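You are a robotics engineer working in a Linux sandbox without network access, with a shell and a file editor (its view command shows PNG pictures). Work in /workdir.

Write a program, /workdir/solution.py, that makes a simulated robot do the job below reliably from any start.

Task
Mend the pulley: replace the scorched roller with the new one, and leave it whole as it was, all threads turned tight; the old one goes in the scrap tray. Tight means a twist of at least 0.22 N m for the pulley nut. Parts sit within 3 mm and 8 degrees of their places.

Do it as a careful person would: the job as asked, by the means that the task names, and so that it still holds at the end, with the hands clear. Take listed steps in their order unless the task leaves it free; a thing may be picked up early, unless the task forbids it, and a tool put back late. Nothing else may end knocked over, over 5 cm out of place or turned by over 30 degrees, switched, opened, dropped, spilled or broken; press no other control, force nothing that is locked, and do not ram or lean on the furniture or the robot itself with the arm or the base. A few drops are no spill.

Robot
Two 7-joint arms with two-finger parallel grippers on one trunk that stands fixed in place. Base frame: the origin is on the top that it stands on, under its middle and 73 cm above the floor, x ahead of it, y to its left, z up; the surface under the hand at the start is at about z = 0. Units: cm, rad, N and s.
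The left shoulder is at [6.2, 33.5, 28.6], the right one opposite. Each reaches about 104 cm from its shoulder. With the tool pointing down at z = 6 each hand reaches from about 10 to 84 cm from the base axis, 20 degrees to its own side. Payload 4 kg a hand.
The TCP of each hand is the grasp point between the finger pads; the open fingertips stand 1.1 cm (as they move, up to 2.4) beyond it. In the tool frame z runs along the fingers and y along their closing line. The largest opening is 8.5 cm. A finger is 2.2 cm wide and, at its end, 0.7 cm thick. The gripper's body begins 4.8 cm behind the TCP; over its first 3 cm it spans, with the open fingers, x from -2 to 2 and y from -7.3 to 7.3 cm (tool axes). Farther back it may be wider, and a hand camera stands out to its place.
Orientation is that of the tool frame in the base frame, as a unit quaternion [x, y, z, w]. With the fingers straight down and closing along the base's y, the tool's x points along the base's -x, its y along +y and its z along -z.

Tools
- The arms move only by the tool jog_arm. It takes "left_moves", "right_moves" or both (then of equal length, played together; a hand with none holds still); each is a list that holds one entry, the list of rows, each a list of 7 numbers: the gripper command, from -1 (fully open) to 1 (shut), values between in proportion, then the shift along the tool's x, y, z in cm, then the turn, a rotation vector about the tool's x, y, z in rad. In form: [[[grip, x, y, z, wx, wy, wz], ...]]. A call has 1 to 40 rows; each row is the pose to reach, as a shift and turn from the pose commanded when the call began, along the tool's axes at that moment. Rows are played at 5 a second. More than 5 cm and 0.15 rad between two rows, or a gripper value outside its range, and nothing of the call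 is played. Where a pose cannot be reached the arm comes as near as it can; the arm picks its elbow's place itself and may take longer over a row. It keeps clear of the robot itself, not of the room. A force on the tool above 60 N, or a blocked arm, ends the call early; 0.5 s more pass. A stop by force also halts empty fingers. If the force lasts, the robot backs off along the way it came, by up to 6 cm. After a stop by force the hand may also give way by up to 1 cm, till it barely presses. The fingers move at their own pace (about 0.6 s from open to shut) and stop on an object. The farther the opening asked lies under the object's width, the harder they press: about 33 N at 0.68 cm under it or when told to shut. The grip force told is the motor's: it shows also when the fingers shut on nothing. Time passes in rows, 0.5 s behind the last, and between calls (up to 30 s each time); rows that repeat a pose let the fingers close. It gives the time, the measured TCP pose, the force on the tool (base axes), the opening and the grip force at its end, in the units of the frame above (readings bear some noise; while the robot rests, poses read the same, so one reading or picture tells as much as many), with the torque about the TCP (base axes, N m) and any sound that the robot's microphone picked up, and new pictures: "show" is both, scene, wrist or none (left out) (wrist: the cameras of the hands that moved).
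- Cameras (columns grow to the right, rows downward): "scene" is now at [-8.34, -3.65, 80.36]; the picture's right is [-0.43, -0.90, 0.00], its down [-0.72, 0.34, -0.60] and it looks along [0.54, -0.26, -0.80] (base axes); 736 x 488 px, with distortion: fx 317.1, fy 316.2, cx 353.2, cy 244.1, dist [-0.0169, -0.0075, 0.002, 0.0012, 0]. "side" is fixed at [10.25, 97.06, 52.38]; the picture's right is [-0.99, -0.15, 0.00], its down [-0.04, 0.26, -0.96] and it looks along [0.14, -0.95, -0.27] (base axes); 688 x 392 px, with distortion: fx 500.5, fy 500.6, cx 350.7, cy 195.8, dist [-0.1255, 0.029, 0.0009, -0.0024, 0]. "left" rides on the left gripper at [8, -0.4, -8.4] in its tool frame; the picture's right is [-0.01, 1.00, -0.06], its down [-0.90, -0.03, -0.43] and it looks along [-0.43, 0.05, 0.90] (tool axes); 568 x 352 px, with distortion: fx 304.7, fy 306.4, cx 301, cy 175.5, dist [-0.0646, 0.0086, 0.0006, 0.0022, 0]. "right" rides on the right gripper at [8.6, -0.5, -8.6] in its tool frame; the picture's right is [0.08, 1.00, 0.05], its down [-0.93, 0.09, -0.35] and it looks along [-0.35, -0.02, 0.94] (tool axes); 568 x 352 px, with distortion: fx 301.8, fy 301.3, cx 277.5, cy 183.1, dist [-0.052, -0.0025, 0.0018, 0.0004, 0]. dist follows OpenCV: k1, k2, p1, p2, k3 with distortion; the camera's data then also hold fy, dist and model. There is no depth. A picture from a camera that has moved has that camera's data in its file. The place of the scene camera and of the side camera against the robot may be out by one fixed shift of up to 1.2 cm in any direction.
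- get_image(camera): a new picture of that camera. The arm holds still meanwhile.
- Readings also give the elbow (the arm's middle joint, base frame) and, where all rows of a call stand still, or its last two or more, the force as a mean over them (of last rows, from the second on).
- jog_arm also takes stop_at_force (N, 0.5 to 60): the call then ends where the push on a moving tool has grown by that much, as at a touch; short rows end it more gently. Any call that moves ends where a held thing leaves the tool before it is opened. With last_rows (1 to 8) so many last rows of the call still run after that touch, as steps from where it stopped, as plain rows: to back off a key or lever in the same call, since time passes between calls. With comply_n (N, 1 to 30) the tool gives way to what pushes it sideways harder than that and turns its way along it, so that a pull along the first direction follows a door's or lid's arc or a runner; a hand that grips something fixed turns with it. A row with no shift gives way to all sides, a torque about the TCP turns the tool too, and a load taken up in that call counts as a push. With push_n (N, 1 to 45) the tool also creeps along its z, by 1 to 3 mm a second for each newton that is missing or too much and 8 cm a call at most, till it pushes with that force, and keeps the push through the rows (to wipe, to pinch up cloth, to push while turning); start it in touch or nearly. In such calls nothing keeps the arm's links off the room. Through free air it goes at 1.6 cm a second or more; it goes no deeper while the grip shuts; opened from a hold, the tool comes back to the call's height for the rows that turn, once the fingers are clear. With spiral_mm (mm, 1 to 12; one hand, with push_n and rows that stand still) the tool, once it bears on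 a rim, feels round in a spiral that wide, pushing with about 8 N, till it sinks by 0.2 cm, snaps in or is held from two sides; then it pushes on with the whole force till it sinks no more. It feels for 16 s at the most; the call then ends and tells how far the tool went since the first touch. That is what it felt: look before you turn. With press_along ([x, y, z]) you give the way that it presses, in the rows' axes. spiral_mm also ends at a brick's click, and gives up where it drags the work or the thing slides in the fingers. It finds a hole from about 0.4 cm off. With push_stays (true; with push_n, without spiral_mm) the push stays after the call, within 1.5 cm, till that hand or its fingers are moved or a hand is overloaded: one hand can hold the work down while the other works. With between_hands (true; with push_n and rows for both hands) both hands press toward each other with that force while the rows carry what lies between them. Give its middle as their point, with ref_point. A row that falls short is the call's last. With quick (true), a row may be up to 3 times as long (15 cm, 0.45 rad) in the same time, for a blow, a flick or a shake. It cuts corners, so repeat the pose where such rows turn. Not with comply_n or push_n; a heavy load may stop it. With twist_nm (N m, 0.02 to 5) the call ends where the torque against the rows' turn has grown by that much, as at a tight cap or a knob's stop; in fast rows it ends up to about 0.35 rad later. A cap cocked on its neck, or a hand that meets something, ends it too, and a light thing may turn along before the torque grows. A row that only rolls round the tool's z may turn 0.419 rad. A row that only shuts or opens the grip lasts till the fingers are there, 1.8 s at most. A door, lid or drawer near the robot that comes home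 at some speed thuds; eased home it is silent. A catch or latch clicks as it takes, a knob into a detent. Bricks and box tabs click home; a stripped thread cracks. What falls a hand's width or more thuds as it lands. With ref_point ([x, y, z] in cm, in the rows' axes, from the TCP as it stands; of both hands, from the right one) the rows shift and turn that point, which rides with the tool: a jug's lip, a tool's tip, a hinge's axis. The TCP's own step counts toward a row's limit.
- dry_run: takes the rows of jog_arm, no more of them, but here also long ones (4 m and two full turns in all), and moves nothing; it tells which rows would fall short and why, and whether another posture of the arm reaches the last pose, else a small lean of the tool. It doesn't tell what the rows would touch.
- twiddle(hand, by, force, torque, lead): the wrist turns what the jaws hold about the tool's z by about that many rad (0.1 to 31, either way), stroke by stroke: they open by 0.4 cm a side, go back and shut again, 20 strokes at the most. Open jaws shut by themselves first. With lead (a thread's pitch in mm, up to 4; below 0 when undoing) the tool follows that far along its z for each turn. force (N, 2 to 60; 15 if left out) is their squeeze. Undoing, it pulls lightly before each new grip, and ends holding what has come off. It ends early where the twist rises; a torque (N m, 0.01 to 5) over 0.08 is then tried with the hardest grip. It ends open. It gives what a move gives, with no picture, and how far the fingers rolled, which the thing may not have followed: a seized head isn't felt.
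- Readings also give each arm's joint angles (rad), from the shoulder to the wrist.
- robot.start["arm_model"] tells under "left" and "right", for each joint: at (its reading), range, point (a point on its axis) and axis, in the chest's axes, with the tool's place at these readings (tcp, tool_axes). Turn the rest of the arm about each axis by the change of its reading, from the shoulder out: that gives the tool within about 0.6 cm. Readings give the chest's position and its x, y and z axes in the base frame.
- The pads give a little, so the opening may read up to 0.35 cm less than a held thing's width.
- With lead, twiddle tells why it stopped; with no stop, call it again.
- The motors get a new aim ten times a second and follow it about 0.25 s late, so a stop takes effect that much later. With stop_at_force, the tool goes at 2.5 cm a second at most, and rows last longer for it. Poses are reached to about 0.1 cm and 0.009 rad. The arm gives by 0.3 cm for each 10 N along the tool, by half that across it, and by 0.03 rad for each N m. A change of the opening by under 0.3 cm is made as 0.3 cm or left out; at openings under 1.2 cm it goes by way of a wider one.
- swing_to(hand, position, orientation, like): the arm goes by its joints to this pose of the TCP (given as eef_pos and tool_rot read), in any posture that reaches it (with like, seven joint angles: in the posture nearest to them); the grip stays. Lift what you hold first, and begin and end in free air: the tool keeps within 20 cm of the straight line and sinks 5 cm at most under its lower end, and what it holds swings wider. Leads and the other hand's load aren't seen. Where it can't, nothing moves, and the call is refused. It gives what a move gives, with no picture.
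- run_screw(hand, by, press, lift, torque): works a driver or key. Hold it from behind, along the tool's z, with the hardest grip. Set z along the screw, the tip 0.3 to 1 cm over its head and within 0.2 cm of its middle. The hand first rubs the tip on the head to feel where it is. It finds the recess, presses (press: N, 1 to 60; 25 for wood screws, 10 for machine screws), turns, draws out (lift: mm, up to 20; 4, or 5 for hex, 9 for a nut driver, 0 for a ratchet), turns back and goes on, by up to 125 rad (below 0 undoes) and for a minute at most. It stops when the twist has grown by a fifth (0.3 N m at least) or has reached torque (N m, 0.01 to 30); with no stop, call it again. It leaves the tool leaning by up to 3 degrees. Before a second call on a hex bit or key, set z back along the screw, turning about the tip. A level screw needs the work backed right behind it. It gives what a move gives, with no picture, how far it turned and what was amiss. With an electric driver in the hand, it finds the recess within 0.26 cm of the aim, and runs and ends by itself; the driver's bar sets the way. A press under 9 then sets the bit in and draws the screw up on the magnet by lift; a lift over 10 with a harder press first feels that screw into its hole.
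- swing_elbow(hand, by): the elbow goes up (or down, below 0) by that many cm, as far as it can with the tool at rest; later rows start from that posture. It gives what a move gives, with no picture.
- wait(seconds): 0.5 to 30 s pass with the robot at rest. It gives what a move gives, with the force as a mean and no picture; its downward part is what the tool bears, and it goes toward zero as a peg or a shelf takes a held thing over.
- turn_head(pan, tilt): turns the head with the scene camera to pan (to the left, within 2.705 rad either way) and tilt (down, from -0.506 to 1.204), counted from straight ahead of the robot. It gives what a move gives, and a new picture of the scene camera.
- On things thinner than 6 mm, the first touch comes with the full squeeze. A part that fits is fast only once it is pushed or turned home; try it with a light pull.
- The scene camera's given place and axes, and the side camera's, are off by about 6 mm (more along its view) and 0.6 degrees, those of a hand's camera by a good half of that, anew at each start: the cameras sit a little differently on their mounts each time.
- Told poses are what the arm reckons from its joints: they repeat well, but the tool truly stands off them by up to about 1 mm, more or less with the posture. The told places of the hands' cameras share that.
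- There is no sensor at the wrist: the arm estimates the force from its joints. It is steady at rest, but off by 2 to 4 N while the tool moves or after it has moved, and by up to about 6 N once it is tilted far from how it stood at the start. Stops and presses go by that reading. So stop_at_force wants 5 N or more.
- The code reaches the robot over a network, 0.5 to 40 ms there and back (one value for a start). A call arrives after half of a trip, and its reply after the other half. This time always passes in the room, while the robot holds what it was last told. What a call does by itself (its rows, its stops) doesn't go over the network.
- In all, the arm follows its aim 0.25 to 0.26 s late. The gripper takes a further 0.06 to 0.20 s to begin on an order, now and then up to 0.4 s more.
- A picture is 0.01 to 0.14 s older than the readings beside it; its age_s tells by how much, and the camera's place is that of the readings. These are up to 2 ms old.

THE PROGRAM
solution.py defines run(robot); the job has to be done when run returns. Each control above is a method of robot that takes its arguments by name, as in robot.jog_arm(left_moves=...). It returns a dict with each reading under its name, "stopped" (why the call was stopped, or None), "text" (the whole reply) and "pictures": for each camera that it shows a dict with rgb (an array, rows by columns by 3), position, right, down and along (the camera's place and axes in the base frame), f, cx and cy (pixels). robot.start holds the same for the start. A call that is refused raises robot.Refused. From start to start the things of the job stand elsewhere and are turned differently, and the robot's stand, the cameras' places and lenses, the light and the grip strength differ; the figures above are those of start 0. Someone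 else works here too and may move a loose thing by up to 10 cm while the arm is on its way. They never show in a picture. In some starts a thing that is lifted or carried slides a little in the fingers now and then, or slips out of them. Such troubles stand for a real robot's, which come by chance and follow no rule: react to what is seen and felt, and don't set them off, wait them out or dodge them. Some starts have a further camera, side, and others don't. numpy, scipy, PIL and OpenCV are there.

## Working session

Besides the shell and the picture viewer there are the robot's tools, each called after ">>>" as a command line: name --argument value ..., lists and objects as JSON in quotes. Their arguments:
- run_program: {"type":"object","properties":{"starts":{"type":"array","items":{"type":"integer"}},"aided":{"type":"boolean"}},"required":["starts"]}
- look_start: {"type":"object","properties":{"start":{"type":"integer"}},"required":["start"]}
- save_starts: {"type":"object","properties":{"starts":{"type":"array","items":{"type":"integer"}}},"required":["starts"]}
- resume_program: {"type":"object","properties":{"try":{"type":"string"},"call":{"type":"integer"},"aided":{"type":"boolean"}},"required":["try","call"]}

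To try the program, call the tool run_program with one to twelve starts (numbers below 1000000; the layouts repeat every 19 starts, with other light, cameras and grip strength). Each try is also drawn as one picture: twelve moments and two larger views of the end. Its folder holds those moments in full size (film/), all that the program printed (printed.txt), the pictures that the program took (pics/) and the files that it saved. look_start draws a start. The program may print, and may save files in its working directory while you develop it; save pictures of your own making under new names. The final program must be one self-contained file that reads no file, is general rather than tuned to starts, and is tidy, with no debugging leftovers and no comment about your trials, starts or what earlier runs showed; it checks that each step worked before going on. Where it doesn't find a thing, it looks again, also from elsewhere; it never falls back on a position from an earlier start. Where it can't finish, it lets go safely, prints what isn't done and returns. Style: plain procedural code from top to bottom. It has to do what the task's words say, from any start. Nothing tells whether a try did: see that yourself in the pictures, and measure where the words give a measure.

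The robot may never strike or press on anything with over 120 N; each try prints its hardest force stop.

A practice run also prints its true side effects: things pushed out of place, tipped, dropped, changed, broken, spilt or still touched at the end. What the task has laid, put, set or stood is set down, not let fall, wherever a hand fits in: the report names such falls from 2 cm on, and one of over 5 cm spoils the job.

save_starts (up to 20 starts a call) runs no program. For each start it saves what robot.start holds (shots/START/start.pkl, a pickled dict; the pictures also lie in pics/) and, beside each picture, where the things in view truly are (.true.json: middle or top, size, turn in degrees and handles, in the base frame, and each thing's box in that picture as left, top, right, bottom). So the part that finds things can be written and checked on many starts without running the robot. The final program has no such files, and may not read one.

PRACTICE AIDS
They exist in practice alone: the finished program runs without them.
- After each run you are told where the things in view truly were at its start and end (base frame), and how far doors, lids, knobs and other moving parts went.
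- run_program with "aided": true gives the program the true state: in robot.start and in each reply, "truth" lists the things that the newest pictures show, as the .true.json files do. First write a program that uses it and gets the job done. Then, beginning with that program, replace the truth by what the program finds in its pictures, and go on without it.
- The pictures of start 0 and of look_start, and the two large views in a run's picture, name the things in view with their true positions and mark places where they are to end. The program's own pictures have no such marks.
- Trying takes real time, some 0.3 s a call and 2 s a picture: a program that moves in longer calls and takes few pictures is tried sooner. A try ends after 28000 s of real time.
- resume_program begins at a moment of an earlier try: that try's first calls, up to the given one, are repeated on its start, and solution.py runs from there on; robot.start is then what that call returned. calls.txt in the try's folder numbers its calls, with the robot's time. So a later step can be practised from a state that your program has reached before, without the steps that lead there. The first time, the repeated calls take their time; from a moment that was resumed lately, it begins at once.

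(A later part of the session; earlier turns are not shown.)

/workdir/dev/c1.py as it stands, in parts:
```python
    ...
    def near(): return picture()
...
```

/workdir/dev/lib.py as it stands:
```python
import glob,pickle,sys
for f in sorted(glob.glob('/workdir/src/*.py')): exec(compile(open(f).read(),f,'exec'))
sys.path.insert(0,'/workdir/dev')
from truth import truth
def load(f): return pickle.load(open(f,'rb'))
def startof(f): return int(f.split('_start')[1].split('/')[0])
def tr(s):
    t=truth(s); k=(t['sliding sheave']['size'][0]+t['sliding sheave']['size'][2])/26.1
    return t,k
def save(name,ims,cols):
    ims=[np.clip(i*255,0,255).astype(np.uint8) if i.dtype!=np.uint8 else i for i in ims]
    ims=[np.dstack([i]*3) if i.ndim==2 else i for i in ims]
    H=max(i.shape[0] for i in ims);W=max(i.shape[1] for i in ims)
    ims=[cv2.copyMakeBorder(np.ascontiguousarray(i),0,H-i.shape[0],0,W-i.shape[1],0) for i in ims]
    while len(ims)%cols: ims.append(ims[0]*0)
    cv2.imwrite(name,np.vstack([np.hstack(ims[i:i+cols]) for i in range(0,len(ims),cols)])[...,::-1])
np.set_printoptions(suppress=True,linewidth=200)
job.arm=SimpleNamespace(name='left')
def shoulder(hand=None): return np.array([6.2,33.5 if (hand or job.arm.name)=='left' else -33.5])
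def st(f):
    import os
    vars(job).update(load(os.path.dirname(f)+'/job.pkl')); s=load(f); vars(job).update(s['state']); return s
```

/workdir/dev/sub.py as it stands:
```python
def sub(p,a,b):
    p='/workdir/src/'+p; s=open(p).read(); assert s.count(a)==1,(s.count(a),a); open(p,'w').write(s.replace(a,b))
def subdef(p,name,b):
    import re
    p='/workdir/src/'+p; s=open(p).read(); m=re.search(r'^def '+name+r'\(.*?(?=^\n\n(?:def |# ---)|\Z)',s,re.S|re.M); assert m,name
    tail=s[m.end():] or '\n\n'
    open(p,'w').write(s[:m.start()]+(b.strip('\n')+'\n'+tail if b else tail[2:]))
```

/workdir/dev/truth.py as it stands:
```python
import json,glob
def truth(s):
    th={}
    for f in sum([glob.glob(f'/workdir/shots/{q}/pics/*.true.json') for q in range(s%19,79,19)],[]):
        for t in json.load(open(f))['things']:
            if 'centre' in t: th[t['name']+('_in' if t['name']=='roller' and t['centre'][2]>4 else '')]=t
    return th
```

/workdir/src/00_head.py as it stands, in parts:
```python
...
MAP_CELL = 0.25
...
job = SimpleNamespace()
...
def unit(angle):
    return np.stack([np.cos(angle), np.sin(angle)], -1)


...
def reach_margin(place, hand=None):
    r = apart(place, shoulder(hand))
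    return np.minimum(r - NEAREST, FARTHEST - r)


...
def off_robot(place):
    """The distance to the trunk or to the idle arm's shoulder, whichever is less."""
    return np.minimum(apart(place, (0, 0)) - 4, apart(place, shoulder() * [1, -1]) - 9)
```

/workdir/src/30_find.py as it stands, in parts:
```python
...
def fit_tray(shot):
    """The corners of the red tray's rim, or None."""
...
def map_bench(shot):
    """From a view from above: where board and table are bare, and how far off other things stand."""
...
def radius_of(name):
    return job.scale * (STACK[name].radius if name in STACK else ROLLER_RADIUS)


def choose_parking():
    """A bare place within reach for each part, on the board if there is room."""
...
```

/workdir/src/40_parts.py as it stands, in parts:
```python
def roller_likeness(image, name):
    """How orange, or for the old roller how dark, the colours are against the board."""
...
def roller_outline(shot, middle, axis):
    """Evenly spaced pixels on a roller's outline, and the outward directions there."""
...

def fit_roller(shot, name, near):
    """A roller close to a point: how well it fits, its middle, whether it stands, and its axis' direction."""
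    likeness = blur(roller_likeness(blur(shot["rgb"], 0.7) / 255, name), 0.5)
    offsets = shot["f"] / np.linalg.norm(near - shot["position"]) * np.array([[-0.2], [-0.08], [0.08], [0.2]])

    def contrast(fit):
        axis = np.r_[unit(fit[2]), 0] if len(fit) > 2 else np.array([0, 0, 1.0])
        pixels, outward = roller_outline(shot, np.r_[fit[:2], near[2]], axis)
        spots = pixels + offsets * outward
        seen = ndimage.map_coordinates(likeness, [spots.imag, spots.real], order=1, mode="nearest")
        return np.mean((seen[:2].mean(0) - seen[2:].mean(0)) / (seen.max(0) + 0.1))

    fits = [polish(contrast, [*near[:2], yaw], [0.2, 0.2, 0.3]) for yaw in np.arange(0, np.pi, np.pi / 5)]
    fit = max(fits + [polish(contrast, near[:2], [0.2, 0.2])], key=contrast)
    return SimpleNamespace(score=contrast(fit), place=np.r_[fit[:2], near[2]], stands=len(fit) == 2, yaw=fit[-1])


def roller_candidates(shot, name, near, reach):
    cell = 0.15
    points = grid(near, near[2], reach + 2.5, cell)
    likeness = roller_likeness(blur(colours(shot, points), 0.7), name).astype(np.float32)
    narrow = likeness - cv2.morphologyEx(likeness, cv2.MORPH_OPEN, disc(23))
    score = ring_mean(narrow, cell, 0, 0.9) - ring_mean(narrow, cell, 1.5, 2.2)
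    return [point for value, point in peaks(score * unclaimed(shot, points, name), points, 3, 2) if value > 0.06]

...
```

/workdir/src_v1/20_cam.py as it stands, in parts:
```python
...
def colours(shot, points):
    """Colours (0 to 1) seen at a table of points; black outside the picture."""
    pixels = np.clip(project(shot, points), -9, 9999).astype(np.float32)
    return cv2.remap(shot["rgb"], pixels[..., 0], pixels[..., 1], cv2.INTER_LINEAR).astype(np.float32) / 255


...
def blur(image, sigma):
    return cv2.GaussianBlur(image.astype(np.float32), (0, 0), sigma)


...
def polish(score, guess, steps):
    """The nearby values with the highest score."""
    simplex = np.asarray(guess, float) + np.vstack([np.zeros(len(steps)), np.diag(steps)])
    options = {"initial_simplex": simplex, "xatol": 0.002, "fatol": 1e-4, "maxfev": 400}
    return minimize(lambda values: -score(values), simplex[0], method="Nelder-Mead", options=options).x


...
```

```bash
cd /workdir && cat > /tmp/e.py <<'E'
exec(open('dev/sub.py').read())
subdef('40_parts.py','fit_roller','''
def fit_roller(shot, name, near):
    """A roller close to a point: how well it fits, its middle, whether it stands, and its axis' direction."""
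    image = blur(shot["rgb"], 0.7) / 255
    likeness, shades = blur(roller_likeness(image, name), 0.5), np.log(image + 0.08)
    slopes = np.dstack(np.gradient(blur(shades - 0.5 * shades.mean(-1, keepdims=True), 0.6), axis=(1, 0)))
    offsets = shot["f"] / np.linalg.norm(near - shot["position"]) * np.array([[-0.2], [-0.08], [0.08], [0.2]])

    def sample(layer, spots):
        return cv2.remap(layer, spots.real.astype(np.float32), spots.imag.astype(np.float32), cv2.INTER_LINEAR)

    def contrast(fit):
        axis = np.r_[unit(fit[2]), 0] if len(fit) > 2 else np.array([0, 0, 1.0])
        pixels, outward = roller_outline(shot, np.r_[fit[:2], near[2]], axis)
        seen, slope = sample(likeness, pixels + offsets * outward), sample(slopes, pixels[None])[0]
        slope = (slope[:, :3] + 1j * slope[:, 3:]) / outward[:, None]
        across, along = np.linalg.norm([slope.real, slope.imag], axis=-1)
        edge = (across - along) / (np.hypot(across, along) + 0.03)
        return np.mean((seen[:2].mean(0) - seen[2:].mean(0)) / (seen.max(0) + 0.1) + edge) / 2

    fits = [polish(contrast, [*near[:2], yaw], [0.2, 0.2, 0.3]) for yaw in np.arange(0, np.pi, np.pi / 6)]
    fit = max(fits + [polish(contrast, near[:2], [0.2, 0.2])], key=contrast)
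    return SimpleNamespace(score=contrast(fit), place=np.r_[fit[:2], near[2]], stands=len(fit) == 2, yaw=fit[-1])
''')
E
python /tmp/e.py; cat > dev/t7.py <<'E'
exec(open('dev/lib.py').read())
ims=[]
for r in sys.argv[2:]:
    d=glob.glob('runs/'+r)[0]; vars(job).update(load(d+'/job.pkl'))
    o=dict(load(sorted(glob.glob(d+'/p*find_pulley*'))[-1]),fix=job.arm.camera_fix)
    job.places={}; job.astray=set(); job.tray=fit_tray(o); map_bench(o)
    try: choose_parking()
    except Failed as e: print(r,e)
    b=job.bench; im=(colours(o,b.points)*255).astype(np.uint8)
    for m,c in((b.bare>0,(255,255,255)),(b.clear>8,(0,255,255)),(reach_margin(b.points)>1,(255,0,255)),(off_robot(b.points)>13,(255,0,0))):
        im[m^ndimage.binary_erosion(m)]=c
    for n,p in job.parking.items():
        i=np.rint((p-b.points[0,0,:2])/MAP_CELL).astype(int); cv2.circle(im,(int(i[1]),int(i[0])),int(radius_of(n)/MAP_CELL),(0,0,255),2)
    ims.append(im[::-1,::-1][70:310])
save('v/a.png',ims,int(sys.argv[1]))
E
python dev/t7.py 3 029_start8 029_start17 029_start16 029_start14 029_start50 029_start15 023_start1 024_start13 024_start6
```

```text
029_start8 there is no room to lay the new roller down
```

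View /workdir/v/a.png

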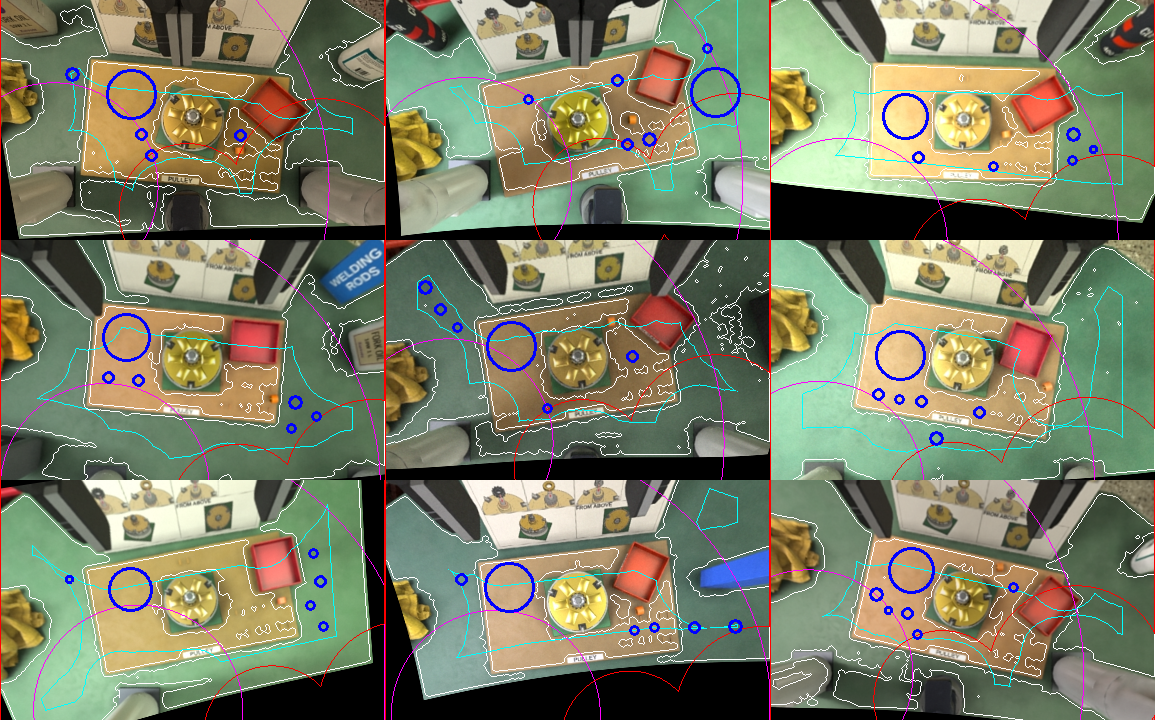

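```bash
cd /workdir && wc -l src/*.py && cat src/00_head.py src/10_motion.py src/20_cam.py
```

```text
  113 src/00_head.py
  197 src/10_motion.py
   84 src/20_cam.py
  171 src/30_find.py
   91 src/40_parts.py
  144 src/50_look.py
  111 src/55_search.py
  402 src/60_steps.py
   44 src/90_run.py
 1357 total
"""Mend the pulley: take its stack off the shaft, swap the scorched roller, and build it up again.

Lengths are in cm and angles in rad. A pose is [x, y, z, yaw, lean] of the point between the
fingertips. The pulley's measures are nominal ones; they are multiplied by job.scale, which is measured.
"""
from collections import namedtuple
from types import SimpleNamespace

import cv2
import numpy as np
from scipy import ndimage
from scipy.optimize import least_squares, minimize
from scipy.spatial.transform import Rotation

TURN = 2 * np.pi
TIP = 2.38                  # nearly shut fingertips beyond the TCP
WIDEST = 8.5
NEAREST, FARTHEST = 25.0, 70.0      # reach from a shoulder with the fingers pointing down
ALOFT = 33.0                # fingertips at this height clear what stands on the bench
WORK_ANGLE = TURN / 3       # the wrist's angle for work on the shaft
STROKE = TURN * 2 / 3
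ANY_YAW = np.arange(0, TURN, TURN / 24)

# Spheres (x, y, z, radius) that stand for the hand and its camera, from the fingertips in the tool's axes.
HAND = np.array([(0, 2, -2.5, 1.2), (0, -2, -2.5, 1.2), (0, 3.8, -6, 1.7), (0, -3.8, -6, 1.7), (0, 5, -9, 1.8),
                 (0, -5, -9, 1.8), (0, 0, -13, 4.2), (0, 0, -20, 5), (0, 0, -28, 5.5), (8.3, 0, -12, 3.2)])

PULLEY_HEIGHT = 12.1        # from the board to the shaft's end; depths count down from that end
NOTCH_RADIUS, NOTCH_DEPTH, NOTCH_ANGLES = 5.2, 5.05, np.radians([30, 150, 270])
SEAT_RADIUS, SEAT_DEPTH, SEAT_OPENING = 3.6, 6.7, 1.9
ROLLER_RADIUS, ROLLER_LENGTH = 1.0, 1.5
SHEAVE_RADIUS, POST_DEPTH = 6.25, 4.5
FOOT_HALF, FOOT_HEIGHT = 7.0, 1.2
TRAY_SIZE, TRAY_HEIGHT, TRAY_FLOOR = (9.7, 11.6), 2.3, 0.4
BOARD_THICKNESS = 1.2
PLATE_GUESS, SIZES = 8.0, np.arange(0.82, 1.22, 0.05)     # the plate's height and sizes to try before measuring
MAP_CELL = 0.25
LEAD_IN = 0.8               # the nut slides this far down the shaft before its thread takes
FEED = 0.085                # and then goes this far in a stroke
TIGHT = 0.22                # N m
SQUEEZE = 42.0              # N; on the nut's flats this can pass on about twice that twist

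# From the top down. depth: of the underside; width: where gripped; radius: the widest; hold: the fingertips'
# height over the underside; edges: radius, height and softness of the circles by which it is known.
Part = namedtuple("Part", "depth height width radius hold edges tint")
STACK = {
    "nut": Part(1.5, 1.2, 1.9, 1.25, 0.42, [(0.58, 1.2, 1.0), (1.25, 0.15, 1.0)], (0, -0.03)),
    "washer": Part(2.0, 0.5, 2.69, 1.35, 0.03, [(0.7, 0.5, 1.0), (1.35, 0.4, 1.0)], (0.12, -0.7)),
    "dog": Part(2.9, 0.9, 3.09, 1.56, 0.1, [(0.68, 0.8, 1.0), (1.48, 0.7, 2.0)], (0, -0.03)),
    "spacer": Part(3.9, 1.0, 2.38, 1.2, 0.15, [(0.7, 0.9, 1.0), (1.2, 0.8, 1.0)], (0.37, -0.6)),
    "plate": Part(5.5, 1.6, 3.38, 5.88, 0.6, [], None),
}

job = SimpleNamespace()


class Failed(Exception):
    """A step did not work."""


class Dropped(Failed):
    """The held thing has left the fingers."""


# ---------------------------------------------------------------- geometry

def unit(angle):
    return np.stack([np.cos(angle), np.sin(angle)], -1)


def wrap(angle, period=TURN):
    return (angle + period / 2) % period - period / 2


def apart(a, b):
    """Distance as seen from above."""
    return np.linalg.norm(np.asarray(a, float)[..., :2] - np.asarray(b, float)[..., :2], axis=-1)


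def tool_axes(yaw, lean=0.0):
    """At yaw 0 the camera is on the robot's side of the fingers; a lean raises it over them."""
    return Rotation.from_euler("ZY", [yaw, np.pi + lean]).as_matrix()


def shoulder(hand=None):
    return np.array(job.robot.start["arm_model"][hand or job.arm.name]["point"][0][:2])


def bearing(place):
    d = np.asarray(place[:2]) - shoulder()
    return np.arctan2(d[1], d[0])


def wrist_angle(place, yaw):
    """Yaw counted from the arm's direction: the last joint's ends lie near 0 and a whole turn."""
    return (yaw - bearing(place)) % TURN


def reach_margin(place, hand=None):
    r = apart(place, shoulder(hand))
    return np.minimum(r - NEAREST, FARTHEST - r)


def within_reach(place, inner, outer):
    """The nearest place that keeps these margins to the limits of reach."""
    return shoulder() + np.clip(apart(place, shoulder()), NEAREST + inner, FARTHEST - outer) * unit(bearing(place))


def off_robot(place):
    """The distance to the trunk or to the idle arm's shoulder, whichever is less."""
    return np.minimum(apart(place, (0, 0)) - 4, apart(place, shoulder() * [1, -1]) - 9)


# ---------------------------------------------------------------- moving

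def reading(name):
    return job.now[f"{job.arm.name}_{name}"]


def measured_tcp():
    return np.array(reading("eef_pos")), Rotation.from_quat(reading("tool_rot")).as_matrix()


def measured():
    place, axes = measured_tcp()
    return np.r_[place + TIP * axes[:, 2], np.arctan2(-axes[0, 1], axes[1, 1]), np.arcsin(axes[2, 0])]


def forget_aim():
    """Rows count from the commanded pose, which is not told: take it anew from the measured one."""
    job.arm.aim, job.arm.goal, job.arm.aim_samples = measured_tcp(), measured(), 1


def refine_aim():
    """After a move through free air, average what is left between the aim and the reading."""
    arm = job.arm
    arm.aim_samples += 1
    gain = max(1 / arm.aim_samples, 0.2)
    (place, axes), (seen_place, seen_axes) = arm.aim, measured_tcp()
    error = Rotation.from_matrix(seen_axes @ axes.T).as_rotvec()
    arm.aim = place + gain * (seen_place - place), Rotation.from_rotvec(gain * error).as_matrix() @ axes


def use_arm(name):
    if name not in job.arms:
        job.arm = SimpleNamespace(name=name, width=WIDEST, held=None, stuck=False, camera_fix=np.zeros(6))
        job.arms[name] = job.arm
        forget_aim()
        place, axes = measured_tcp()
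        shot = job.robot.start["pictures"].get(name) or job.robot.get_image(camera=name)["pictures"][name]
        job.arm.camera_mount = axes.T @ (shot["position"] - place) - [0, 0, TIP]
    job.arm = job.arms[name]


def poses_through(goals, step, turn):
    """Poses along straight lines through the goals; the hand turns the way that its wrist allows."""
    poses, last = [], job.arm.goal
    for goal in goals:
        goal = np.r_[goal, 0.0][:5]
        wrist = wrist_angle(last, last[3]), wrist_angle(goal, goal[3])
        for count in range(max(1, int(np.ceil(np.linalg.norm((goal - last)[:3]) / step - 1e-6))), 200):
            line = np.linspace(last, goal, count + 1)
            line[:, 3] = np.linspace(*wrist, count + 1) + [bearing(pose) for pose in line]
            if np.linalg.norm(np.diff(line[:, 3:], axis=0), axis=1).max() <= turn:
                break
        poses += list(line[1:])
        last = goal
    return poses


def rows_for(poses):
    """Shifts and turns from the commanded pose; the turns count on past half a turn."""
    (place, axes), rows = job.arm.aim, [np.zeros(6)]
    for pose in poses:
        to = tool_axes(*pose[3:])
        turn = Rotation.from_matrix(axes.T @ to).as_rotvec()
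        if np.linalg.norm(turn - rows[-1][3:]) > np.pi:
            turn *= 1 - TURN / np.linalg.norm(turn)
        rows.append(np.r_[axes.T @ (pose[:3] - TIP * to[:, 2] - place), turn])
    return rows[1:]


def aim_at(pose):
    axes = tool_axes(*pose[3:])
    job.arm.goal, job.arm.aim = pose, (pose[:3] - TIP * axes[:, 2], axes)


def jog(rows, **options):
    """Play rows; raises if the held thing is gone or the arm was kept from its way."""
    arm = job.arm
    rows = [np.r_[np.clip(1 - 2 * arm.width / WIDEST, -1, 1), row].tolist() for row in rows]
    job.now = job.robot.jog_arm(**{f"{arm.name}_moves": [rows]}, **options)
    why = job.now["stopped"] or ""
    if arm.held and ("held thing" in why or reading("grasp_force") < 5):
        name, arm.held = arm.held, None
        forget_aim()
        job.places[name] = arm.goal[:3].copy()
        job.astray.add(name)
        raise Dropped(f"the {name} slipped out of the fingers")
    if "held thing" in why:
        forget_aim()
    if "out of reach" in job.now["text"] or "limit" in why or "blocked" in why:
        forget_aim()
        arm.stuck = True
        raise Failed(why or "a pose is out of reach")
    return why


def move(*goals, width=None, step=4.4, turn=0.135, hold=0, touch=None, free=True):
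    """Go through the goals. With touch (N), stop at such a push, and tell whether there was one."""
    if width is not None:
        job.arm.width = width
    poses = poses_through(goals, step, turn)
    poses += [poses[-1]] * hold
    for first in range(0, len(poses), 40):
        part, origin = poses[first:first + 40], job.arm.goal
        if jog(rows_for(part), **({"stop_at_force": touch} if touch else {})):
            line = (part[-1] - origin)[:3]
            share = (measured() - origin)[:3] @ line / max(line @ line, 1e-6)
            aim_at(np.r_[origin[:3] + share * line, part[-1][3:]])
            return True
        aim_at(part[-1])
    if free and not touch:
        refine_aim()
    return False


def at_height(z):
    pose = job.arm.goal.copy()
    pose[2] = z
    return pose


def feel_down(lowest, step=0.2, force=6):
    """Lower until something is really in the way; gives the fingertips' height there, or None."""
    for _ in range(6):
        if not move(at_height(lowest), step=step, touch=force) and measured()[2] < lowest + 0.15:
            return None
        height = measured()[2]
        move(at_height(height - 0.25), hold=1, free=False)
        if measured()[2] > height - 0.1:
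            return measured()[2]
    return measured()[2]


def jaws(width):
    """Set the opening, and give it once the fingers have come to rest."""
    job.arm.width = width
    for _ in range(3):
        jog(np.zeros((1, 6)))
        if abs(reading("opening") - width) < 0.32 or reading("grasp_force") > 15:
            break
    return reading("opening")


def roll(yaw, rise=0.0):
    """Turn the upright hand to a yaw, the way that its wrist allows."""
    pose = job.arm.goal
    angle = wrist_angle(pose, yaw) - wrist_angle(pose, pose[3])
    shares = np.linspace(0, 1, int(abs(angle) / 0.41) + 2)[1:]
    if jog([[0, 0, -rise * share, 0, 0, -angle * share] for share in shares]):
        forget_aim()
    else:
        aim_at(pose + [0, 0, rise, angle, 0])


def swing(pose):
    """Go by the joints to a pose high in the air, with the elbow up."""
    axes, side = tool_axes(*pose[3:]), 1 if job.arm.name == "right" else -1
    like = [side * bearing(pose), 0.4, 0, 1.5, 0, 1.3, side * (wrist_angle(pose, pose[3]) - np.pi)]
    job.now = job.robot.swing_to(hand=job.arm.name, position=(pose[:3] - TIP * axes[:, 2]).tolist(),
                                 orientation=Rotation.from_matrix(axes).as_quat().tolist(),
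                                 like=[float(angle) for angle in like])
    forget_aim()


def posture_is_good():
    joints, pose = reading("joint angles"), measured()
    side = 1 if job.arm.name == "right" else -1
    upright = side * (wrist_angle(pose, pose[3]) - np.pi)
    return abs(joints[2]) < 0.9 and abs(joints[4]) < 0.45 and abs(joints[6] - upright) < 0.7


def falls_short(goals):
    rows = [np.r_[0, row].tolist() for row in rows_for(poses_through(goals, 8, 0.3))]
    return "would fall short" in job.robot.dry_run(**{f"{job.arm.name}_moves": [rows]})["text"]


def go_aloft(pose):
    """Reach a pose above everything on the bench, setting the arm's posture right if need be."""
    if job.arm.goal[2] < ALOFT:
        move(at_height(max(job.arm.goal[2], 20)), np.r_[within_reach(job.arm.goal, 0, 18), ALOFT, job.arm.goal[3]])
    if posture_is_good() and not falls_short([pose]):
        move(pose)
    else:
        swing(pose)


def rest_arm():
    """Take the hand up and to its own side."""
    pose, way = job.arm.goal, 0.9 * np.sign(shoulder()[1])
    go_aloft(np.r_[shoulder() + 36 * unit(way), ALOFT + 8, way + np.clip(wrist_angle(pose, pose[3]), 0.5, 5.8), 0.0])


def camera_over(place, height, yaw, lean, back=0.0):
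    """The pose that has the hand's camera at this height, over the place or somewhat back from it."""
    camera = np.r_[np.asarray(place[:2]) - back * unit(yaw), height]
    return np.r_[camera - tool_axes(yaw, lean) @ job.arm.camera_mount, yaw, lean]


# ---------------------------------------------------------------- pictures

def picture(camera=None):
    name = camera or job.arm.name
    shot = dict(job.robot.get_image(camera=name)["pictures"][name])
    shot["fix"] = job.arms[name].camera_fix if name in job.arms else np.zeros(6)
    return shot


def camera_pose(shot):
    """The camera's place and axes, corrected by the shift and turn found for its mount."""
    axes = np.array([shot["right"], shot["down"], shot["along"]], float)
    fix = shot.get("fix", np.zeros(6))
    return shot["position"] + fix[:3] @ axes, Rotation.from_rotvec(fix[3:]).as_matrix() @ axes


def project(shot, points):
    place, axes = camera_pose(shot)
    local = (np.asarray(points, float) - place) @ axes.T
    depth = np.maximum(local[..., 2], 1e-2)
    x, y = local[..., 0] / depth, local[..., 1] / depth
    k1, k2, p1, p2, k3 = shot.get("dist", np.zeros(5))
    r2 = np.minimum(x * x + y * y, 3.0)
    gain = 1 + r2 * (k1 + r2 * (k2 + r2 * k3)) + 2 * (p1 * np.clip(y, -2, 2) + p2 * np.clip(x, -2, 2))
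    return np.stack([shot["f"] * (x * gain + p2 * r2) + shot["cx"],
                     shot.get("fy", shot["f"]) * (y * gain + p1 * r2) + shot["cy"]], -1)


def along_sight(shot, points, z):
    """Where the camera's lines of sight through the points meet the level z."""
    place = camera_pose(shot)[0]
    rays = np.asarray(points, float) - place
    return place + rays * ((z - place[2]) / rays[..., 2])[..., None]


def colours(shot, points):
    """Colours (0 to 1) seen at a table of points; black outside the picture."""
    pixels = np.clip(project(shot, points), -9, 9999).astype(np.float32)
    return cv2.remap(shot["rgb"], pixels[..., 0], pixels[..., 1], cv2.INTER_LINEAR).astype(np.float32) / 255


def level(xy, z):
    xy = np.asarray(xy, float)
    return np.concatenate([xy, np.broadcast_to(np.asarray(z, float), xy.shape[:-1])[..., None]], -1)


def grid(centre, z, half, cell):
    steps = np.arange(-int(half / cell), int(half / cell) + 1) * cell
    return level(np.stack(np.meshgrid(steps + centre[0], steps + centre[1], indexing="ij"), -1), z)


def blur(image, sigma):
    return cv2.GaussianBlur(image.astype(np.float32), (0, 0), sigma)


def disc(size):
    return cv2.getStructuringElement(cv2.MORPH_ELLIPSE, (size, size))


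def ring_mean(image, cell, inner, outer):
    radius = apart(grid((0, 0), 0, outer + cell, cell), (0, 0))
    ring = ((radius >= inner) & (radius <= outer)).astype(np.float32)
    return cv2.filter2D(image.astype(np.float32), -1, ring / ring.sum(), borderType=cv2.BORDER_CONSTANT)


def peaks(score, points, count, gap):
    """The best places of a score, at least gap apart, as (score, point)."""
    score, found = score.copy(), []
    for _ in range(count):
        index = np.unravel_index(score.argmax(), score.shape)
        found.append((float(score[index]), points[index].copy()))
        score[apart(points, points[index]) < gap] = -np.inf
    return found


def polish(score, guess, steps):
    """The nearby values with the highest score."""
    simplex = np.asarray(guess, float) + np.vstack([np.zeros(len(steps)), np.diag(steps)])
    options = {"initial_simplex": simplex, "xatol": 0.002, "fatol": 1e-4, "maxfev": 400}
    return minimize(lambda values: -score(values), simplex[0], method="Nelder-Mead", options=options).x


# ---------------------------------------------------------------- finding things in a picture
```

```bash
cd /workdir && cat src/30_find.py src/40_parts.py
```

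```text
def at_notches(spin, size, spots=(NOTCH_RADIUS,)):
    """The same spots (outward + 1j * sideways) at each of the plate's three notches, from its middle."""
    turned = size * np.outer(np.exp(1j * (spin + NOTCH_ANGLES)), spots)
    return np.stack([turned.real, turned.imag], -1)


def notch_contrasts(shot, fit, z):
    """How much brighter it is just outside each notch's liner than just inside."""
    offsets = np.array([[-0.24], [-0.14], [-0.06], [0.06], [0.14], [0.24]])
    side = np.linspace(4.8, 5.6, 5) + 1j * (0.8 + offsets)
    outline = np.hstack([4.6 - offsets + 1j * np.linspace(-0.6, 0.6, 7), side, side.conj()])
    seen = colours(shot, level(fit[:2] + at_notches(*fit[2:], outline), z)).max(-1).reshape(3, 2, 3, -1)
    return ((seen[:, 1].mean(1) - seen[:, 0].mean(1)) / (seen.max((1, 2)) + 0.02)).mean(1)


def fit_plate(shot, near, z, reach, sizes):
    """The plate with its face at height z, by its dark notch liners: (contrast, [x, y, spin, size])."""
    cell, rim = 0.2, 40
    points = grid(near, z, reach + rim * cell, cell)
    light = np.log(blur(colours(shot, points).max(-1), 1) + 0.05)
    count, guesses = len(points) - 2 * rim, []
    for size in sizes:
        for spin in np.arange(0, TURN / 3, 0.04):
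            spots = at_notches(spin, size, [4.15, 5.1 - 1.25j, 5.1 + 1.25j, 4.85, 5.1 - 0.5j, 5.1 + 0.5j])
            seen = np.array([[light[i:i + count, j:j + count] for i, j in notch]
                             for notch in rim + np.rint(spots / cell).astype(int)])
            steps = np.minimum(seen[:, :3] - seen[:, 3:], 0.8)
            score = steps.min((0, 1)) + steps.mean((0, 1))
            i, j = np.unravel_index(score.argmax(), score.shape)
            guesses.append((score[i, j], *points[rim + i, rim + j, :2], spin, size))

    def contrast(fit):
        return notch_contrasts(shot, fit, z).mean()

    guess = max((guess[1:] for guess in sorted(guesses)[-30:]), key=contrast)
    fit = polish(contrast, guess, [0.15, 0.15, 0.03, 0.025])
    return float(notch_contrasts(shot, fit, z).min()), fit


def fit_pulley(views, top=None, scale=None):
    """The pulley's centre, top, turn and scale from several views; also finds the error of the camera's mount."""
    spin = views[0][1][2]
    pixels = [project(shot, level(fit[:2] + at_notches(spin + wrap(fit[2] - spin, TURN / 3), fit[3]), z))
              for shot, fit, z in views]

    def errors(p):
        marks = level(p[:2] + at_notches(p[3], p[4]), p[2] - NOTCH_DEPTH * p[4])
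        seen = [(project(dict(view[0], fix=p[5:]), marks) - at).ravel() / 0.5 for view, at in zip(views, pixels)]
        height = (p[2] - PULLEY_HEIGHT * p[4] - 1) / 1.5 if top is None else (p[2] - top) / 0.03
        size = (p[4] - 1) / 0.1 if scale is None else (p[4] - scale) / 0.005
        return np.r_[np.concatenate(seen), height, size, p[5:8] / 0.35, p[8:] / 0.006]

    result = least_squares(errors, np.r_[views[-1][1][:2], PULLEY_HEIGHT + 1, spin, 1.0, np.zeros(6)])
    if np.abs(result.fun).max() > 8:
        raise Failed("the views of the pulley do not agree")
    job.arm.camera_fix = result.x[5:]
    return result.x[:2], *result.x[2:5]


def tint(image):
    """Colour without brightness: red against green, and blue against green."""
    light = np.log(np.asarray(image) + 0.04)
    return light[..., ::2] - light[..., 1:2]


def opened(mask, size):
    return cv2.morphologyEx(mask.astype(np.uint8), cv2.MORPH_OPEN, disc(size)) > 0


def regions(mask, smallest):
    labels, _ = ndimage.label(mask)
    sizes = np.bincount(labels.ravel())[1:]
    return [labels == 1 + index for index in np.argsort(-sizes) if sizes[index] >= smallest]


def hull(mask):
    corners = cv2.convexHull(cv2.findNonZero(mask.astype(np.uint8)))
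    return cv2.fillConvexPoly(np.zeros(mask.shape, np.uint8), corners, 1) > 0


def room(mask):
    """For each cell of the bench map, how far it is to the nearest one outside the mask."""
    return ndimage.distance_transform_edt(np.pad(mask, 1))[1:-1, 1:-1] * MAP_CELL


def on_map(layer, places):
    index = np.rint((np.asarray(places)[..., :2] - job.bench.points[0, 0, :2]) / MAP_CELL).astype(int)
    index = np.clip(index, 0, len(layer) - 1)
    return layer[index[..., 0], index[..., 1]]


def board_colour(shot):
    ring = job.centre + np.arange(10.5, 13, 0.5)[:, None, None] * unit(np.arange(0, TURN, 0.05))
    seen = colours(shot, level(ring, job.board)).reshape(-1, 3)
    return np.median(seen[seen.max(1) > 0.15], axis=0)


def fit_tray(shot):
    """The corners of the red tray's rim, or None."""
    points = grid(job.centre, job.board + TRAY_HEIGHT, 45, MAP_CELL)
    image = blur(colours(shot, points), 0.7)
    redness = (tint(image) - tint(job.arm.board_colour)) @ [1, 0.4]
    redness[(image[..., 0] < 0.15) | (image[..., 0] < 1.4 * image[..., 1:].max(-1))] = 0
    found = []
    for limit in (0.25, 0.35, 0.5, 0.65):
        for region in regions(redness > limit, 300):
            body = opened(ndimage.binary_fill_holes(region), 13)
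            if body.any():
                box = cv2.minAreaRect(points[body][:, :2].astype(np.float32))
                misfit = np.abs(np.sort(box[1]) - TRAY_SIZE).max()
                gaps = 1 - body.sum() * MAP_CELL ** 2 / np.prod(box[1])
                if misfit < 2.2 and gaps < 0.15:
                    found.append((misfit + 10 * gaps + apart(box[0], job.centre) / 10, cv2.boxPoints(box)))
    return min(found, key=lambda entry: entry[0])[1].astype(float) if found else None


def in_tray(points):
    """How far inside the tray's rim the points lie."""
    middle, sides = job.tray.mean(0), np.diff(job.tray[:3], axis=0)
    lengths = np.linalg.norm(sides, axis=1)
    return (lengths / 2 - np.abs((np.asarray(points)[..., :2] - middle) @ sides.T) / lengths).min(-1)


def map_bench(shot):
    """From a view from above: where board and table are bare, and how far off other things stand."""
    points = grid(job.centre, job.board, 48, MAP_CELL)
    image = blur(colours(shot, points), 0.7)
    light = np.log(image + 0.08)
    slope = np.hypot(*np.gradient(light, axis=(0, 1)))
    smooth = (slope.max(-1) < 0.045) & (slope.mean(-1) < 0.03) & (image.max(-1) > 0.1)
    patches = [(region, tint(np.median(image[region], axis=0))) for region in regions(opened(smooth, 7), 150)]

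    def patches_like(shade, touching):
        chosen = [region for region, own in patches if np.linalg.norm(own - shade) < 0.17 and (region & touching).any()]
        return np.any(chosen, axis=0) & (np.linalg.norm(tint(image) - shade, axis=-1) < 0.35)

    away = apart(points, job.centre)
    brown = patches_like(tint(job.arm.board_colour), (away > 10) & (away < 16))
    board = hull(brown | (away < 7))
    beside = np.abs(room(~board) - 3) < 1
    green = next((own for region, own in patches if (region & beside).any()), np.full(2, np.inf))
    table = patches_like(green, beside)
    low = (room(~board) < 2) | table | (in_tray(points) > -2.5)
    job.bench = SimpleNamespace(points=points, board=room(~board) < 0.6, bare=room(brown | table),
                                clear=room(~opened(~low, 5)))


def radius_of(name):
    return job.scale * (STACK[name].radius if name in STACK else ROLLER_RADIUS)


def choose_parking():
    """A bare place within reach for each part, on the board if there is room."""
    bench = job.bench
    away = apart(bench.points, job.centre)
    general = np.minimum.reduce([reach_margin(bench.points) - 1, bench.clear - 8, away - 13.3,
                                 -in_tray(bench.points) - 5, bench.points[..., 0] - 12, off_robot(bench.points) - 13])
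    liking = np.where(bench.board, 0.3, 0.1 * np.minimum(bench.clear - 13, 0)) - 0.01 * away
    liking += 0.03 * np.minimum(reach_margin(bench.points), 10)
    job.parking = {}
    for name in ("plate", "washer", "nut", "dog", "spacer", "new roller"):
        radius = radius_of(name)
        margin = np.minimum(general, bench.bare - max(radius + 0.5, 3.0))
        for other, place in job.parking.items():
            margin = np.minimum(margin, apart(bench.points, place) - radius - radius_of(other) - 3)
        (_, place), = peaks(np.minimum(margin, 0.7) + liking, bench.points, 1, 1)
        if on_map(margin, place) < -1:
            raise Failed(f"there is no room to lay the {name} down")
        job.parking[name] = place[:2]


def roller_likeness(image, name):
    """How orange, or for the old roller how dark, the colours are against the board."""
    board = job.arm.board_colour
    if name == "old roller":
        return np.clip(1 - image.max(-1) / (0.75 * board.max()), 0, 0.5)
    red, green, blue = np.moveaxis(image, -1, 0)
    yellowness = (green - blue) / np.maximum(red - blue, 0.02)
    return np.clip((tint(image) - tint(board)) @ [1, -0.5], 0, 0.6) * np.clip((yellowness - 0.18) / 0.1, 0, 1)


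def roller_outline(shot, middle, axis):
    """Evenly spaced pixels on a roller's outline, and the outward directions there."""
    across = np.cross(axis, [0.6, 0, 0.8])
    across /= np.linalg.norm(across)
    rim = ROLLER_RADIUS * unit(np.linspace(0, TURN, 32, endpoint=False)) @ [across, np.cross(axis, across)]
    ends = [middle + job.scale * (rim + end * ROLLER_LENGTH * axis) for end in (-0.5, 0.5)]
    corners = cv2.convexHull(project(shot, np.vstack(ends)).astype(np.float32))[:, 0] @ [1, 1j]
    corners = np.r_[corners, corners[0]]
    way = np.r_[0, np.cumsum(np.abs(np.diff(corners)))]
    pixels = np.interp(np.linspace(0, way[-1], 96, endpoint=False), way, corners)
    outward = -1j * (np.roll(pixels, -1) - np.roll(pixels, 1))
    return pixels, outward / np.abs(outward)


def fit_roller(shot, name, near):
    """A roller close to a point: how well it fits, its middle, whether it stands, and its axis' direction."""
    image = blur(shot["rgb"], 0.7) / 255
    likeness, shades = blur(roller_likeness(image, name), 0.5), np.log(image + 0.08)
    slopes = np.dstack(np.gradient(blur(shades - 0.5 * shades.mean(-1, keepdims=True), 0.6), axis=(1, 0)))
    offsets = shot["f"] / np.linalg.norm(near - shot["position"]) * np.array([[-0.2], [-0.08], [0.08], [0.2]])

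    def sample(layer, spots):
        return cv2.remap(layer, spots.real.astype(np.float32), spots.imag.astype(np.float32), cv2.INTER_LINEAR)

    def contrast(fit):
        axis = np.r_[unit(fit[2]), 0] if len(fit) > 2 else np.array([0, 0, 1.0])
        pixels, outward = roller_outline(shot, np.r_[fit[:2], near[2]], axis)
        seen, slope = sample(likeness, pixels + offsets * outward), sample(slopes, pixels[None])[0]
        slope = (slope[:, :3] + 1j * slope[:, 3:]) / outward[:, None]
        across, along = np.linalg.norm([slope.real, slope.imag], axis=-1)
        edge = (across - along) / (np.hypot(across, along) + 0.03)
        return np.mean((seen[:2].mean(0) - seen[2:].mean(0)) / (seen.max(0) + 0.1) + edge) / 2

    fits = [polish(contrast, [*near[:2], yaw], [0.2, 0.2, 0.3]) for yaw in np.arange(0, np.pi, np.pi / 6)]
    fit = max(fits + [polish(contrast, near[:2], [0.2, 0.2])], key=contrast)
    return SimpleNamespace(score=contrast(fit), place=np.r_[fit[:2], near[2]], stands=len(fit) == 2, yaw=fit[-1])


def roller_candidates(shot, name, near, reach):
    cell = 0.15
    points = grid(near, near[2], reach + 2.5, cell)
    likeness = roller_likeness(blur(colours(shot, points), 0.7), name).astype(np.float32)
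    narrow = likeness - cv2.morphologyEx(likeness, cv2.MORPH_OPEN, disc(23))
    score = ring_mean(narrow, cell, 0, 0.9) - ring_mean(narrow, cell, 1.5, 2.2)
    return [point for value, point in peaks(score * unclaimed(shot, points, name), points, 3, 2) if value > 0.06]


def unclaimed(shot, points, name):
    """Leaves out the lines of sight that meet other things whose places are known."""
    known = [(place, radius_of(other)) for other, place in job.places.items()
             if other != name and other not in job.astray]
    known += [(np.r_[job.centre, job.top - depth], 1.0) for depth in range(6)]
    if "plate" in job.places:
        known += [(place, ROLLER_RADIUS) for index, place in enumerate(seat_places()) if index != job.seat]
    elif name not in STACK:
        known += [(np.r_[job.centre, floor_at(job.centre)], SHEAVE_RADIUS * job.scale)]
    return np.all([apart(along_sight(shot, points, place[2]), place) > radius + 0.4 for place, radius in known], axis=0)


def fit_ring(shot, name, near, reach):
    """Where a small part may lie flat at the height of near, by its round edges and its tint: [(score, place)]."""
    part, cell, rim = STACK[name], 0.1, 20
    points = grid(near, near[2], reach + rim * cell, cell)
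    count, scores = len(points) - 2 * rim, []
    for radius, height, softness in part.edges:
        image = blur(np.log(colours(shot, points + [0, 0, height * job.scale]) + 0.08), softness)
        slope = np.stack(np.gradient(image - 0.7 * image.mean(-1, keepdims=True), axis=(0, 1)), -1) * softness
        strength = np.linalg.norm(slope, axis=(-2, -1)) + 0.008
        score = np.zeros((count, count))
        for way in unit(np.linspace(0, np.pi, 16, endpoint=False)).astype(np.float32):
            facing = np.linalg.norm(slope @ way, axis=-1) - np.linalg.norm(slope @ [-way[1], way[0]], axis=-1)
            for i, j in rim + np.rint(np.outer([-1, 1], way) * radius * job.scale / cell).astype(int):
                score += (facing / strength)[i:i + count, j:j + count] / 32
        scores.append(score)
    face = tint(colours(shot, points + [0, 0, 0.8 * part.height * job.scale]))
    off_tint = np.linalg.norm(ring_mean(face, cell, 0.8 * job.scale, 1.05 * job.scale) - part.tint, axis=-1)
    score = (np.mean(scores, 0) + np.min(scores, 0)) / 2 - np.clip(off_tint[rim:-rim, rim:-rim] - 0.3, 0, 0.4) / 2
    points = points[rim:-rim, rim:-rim]
    return peaks(score * unclaimed(shot, points, name), points, 4, 2)
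```

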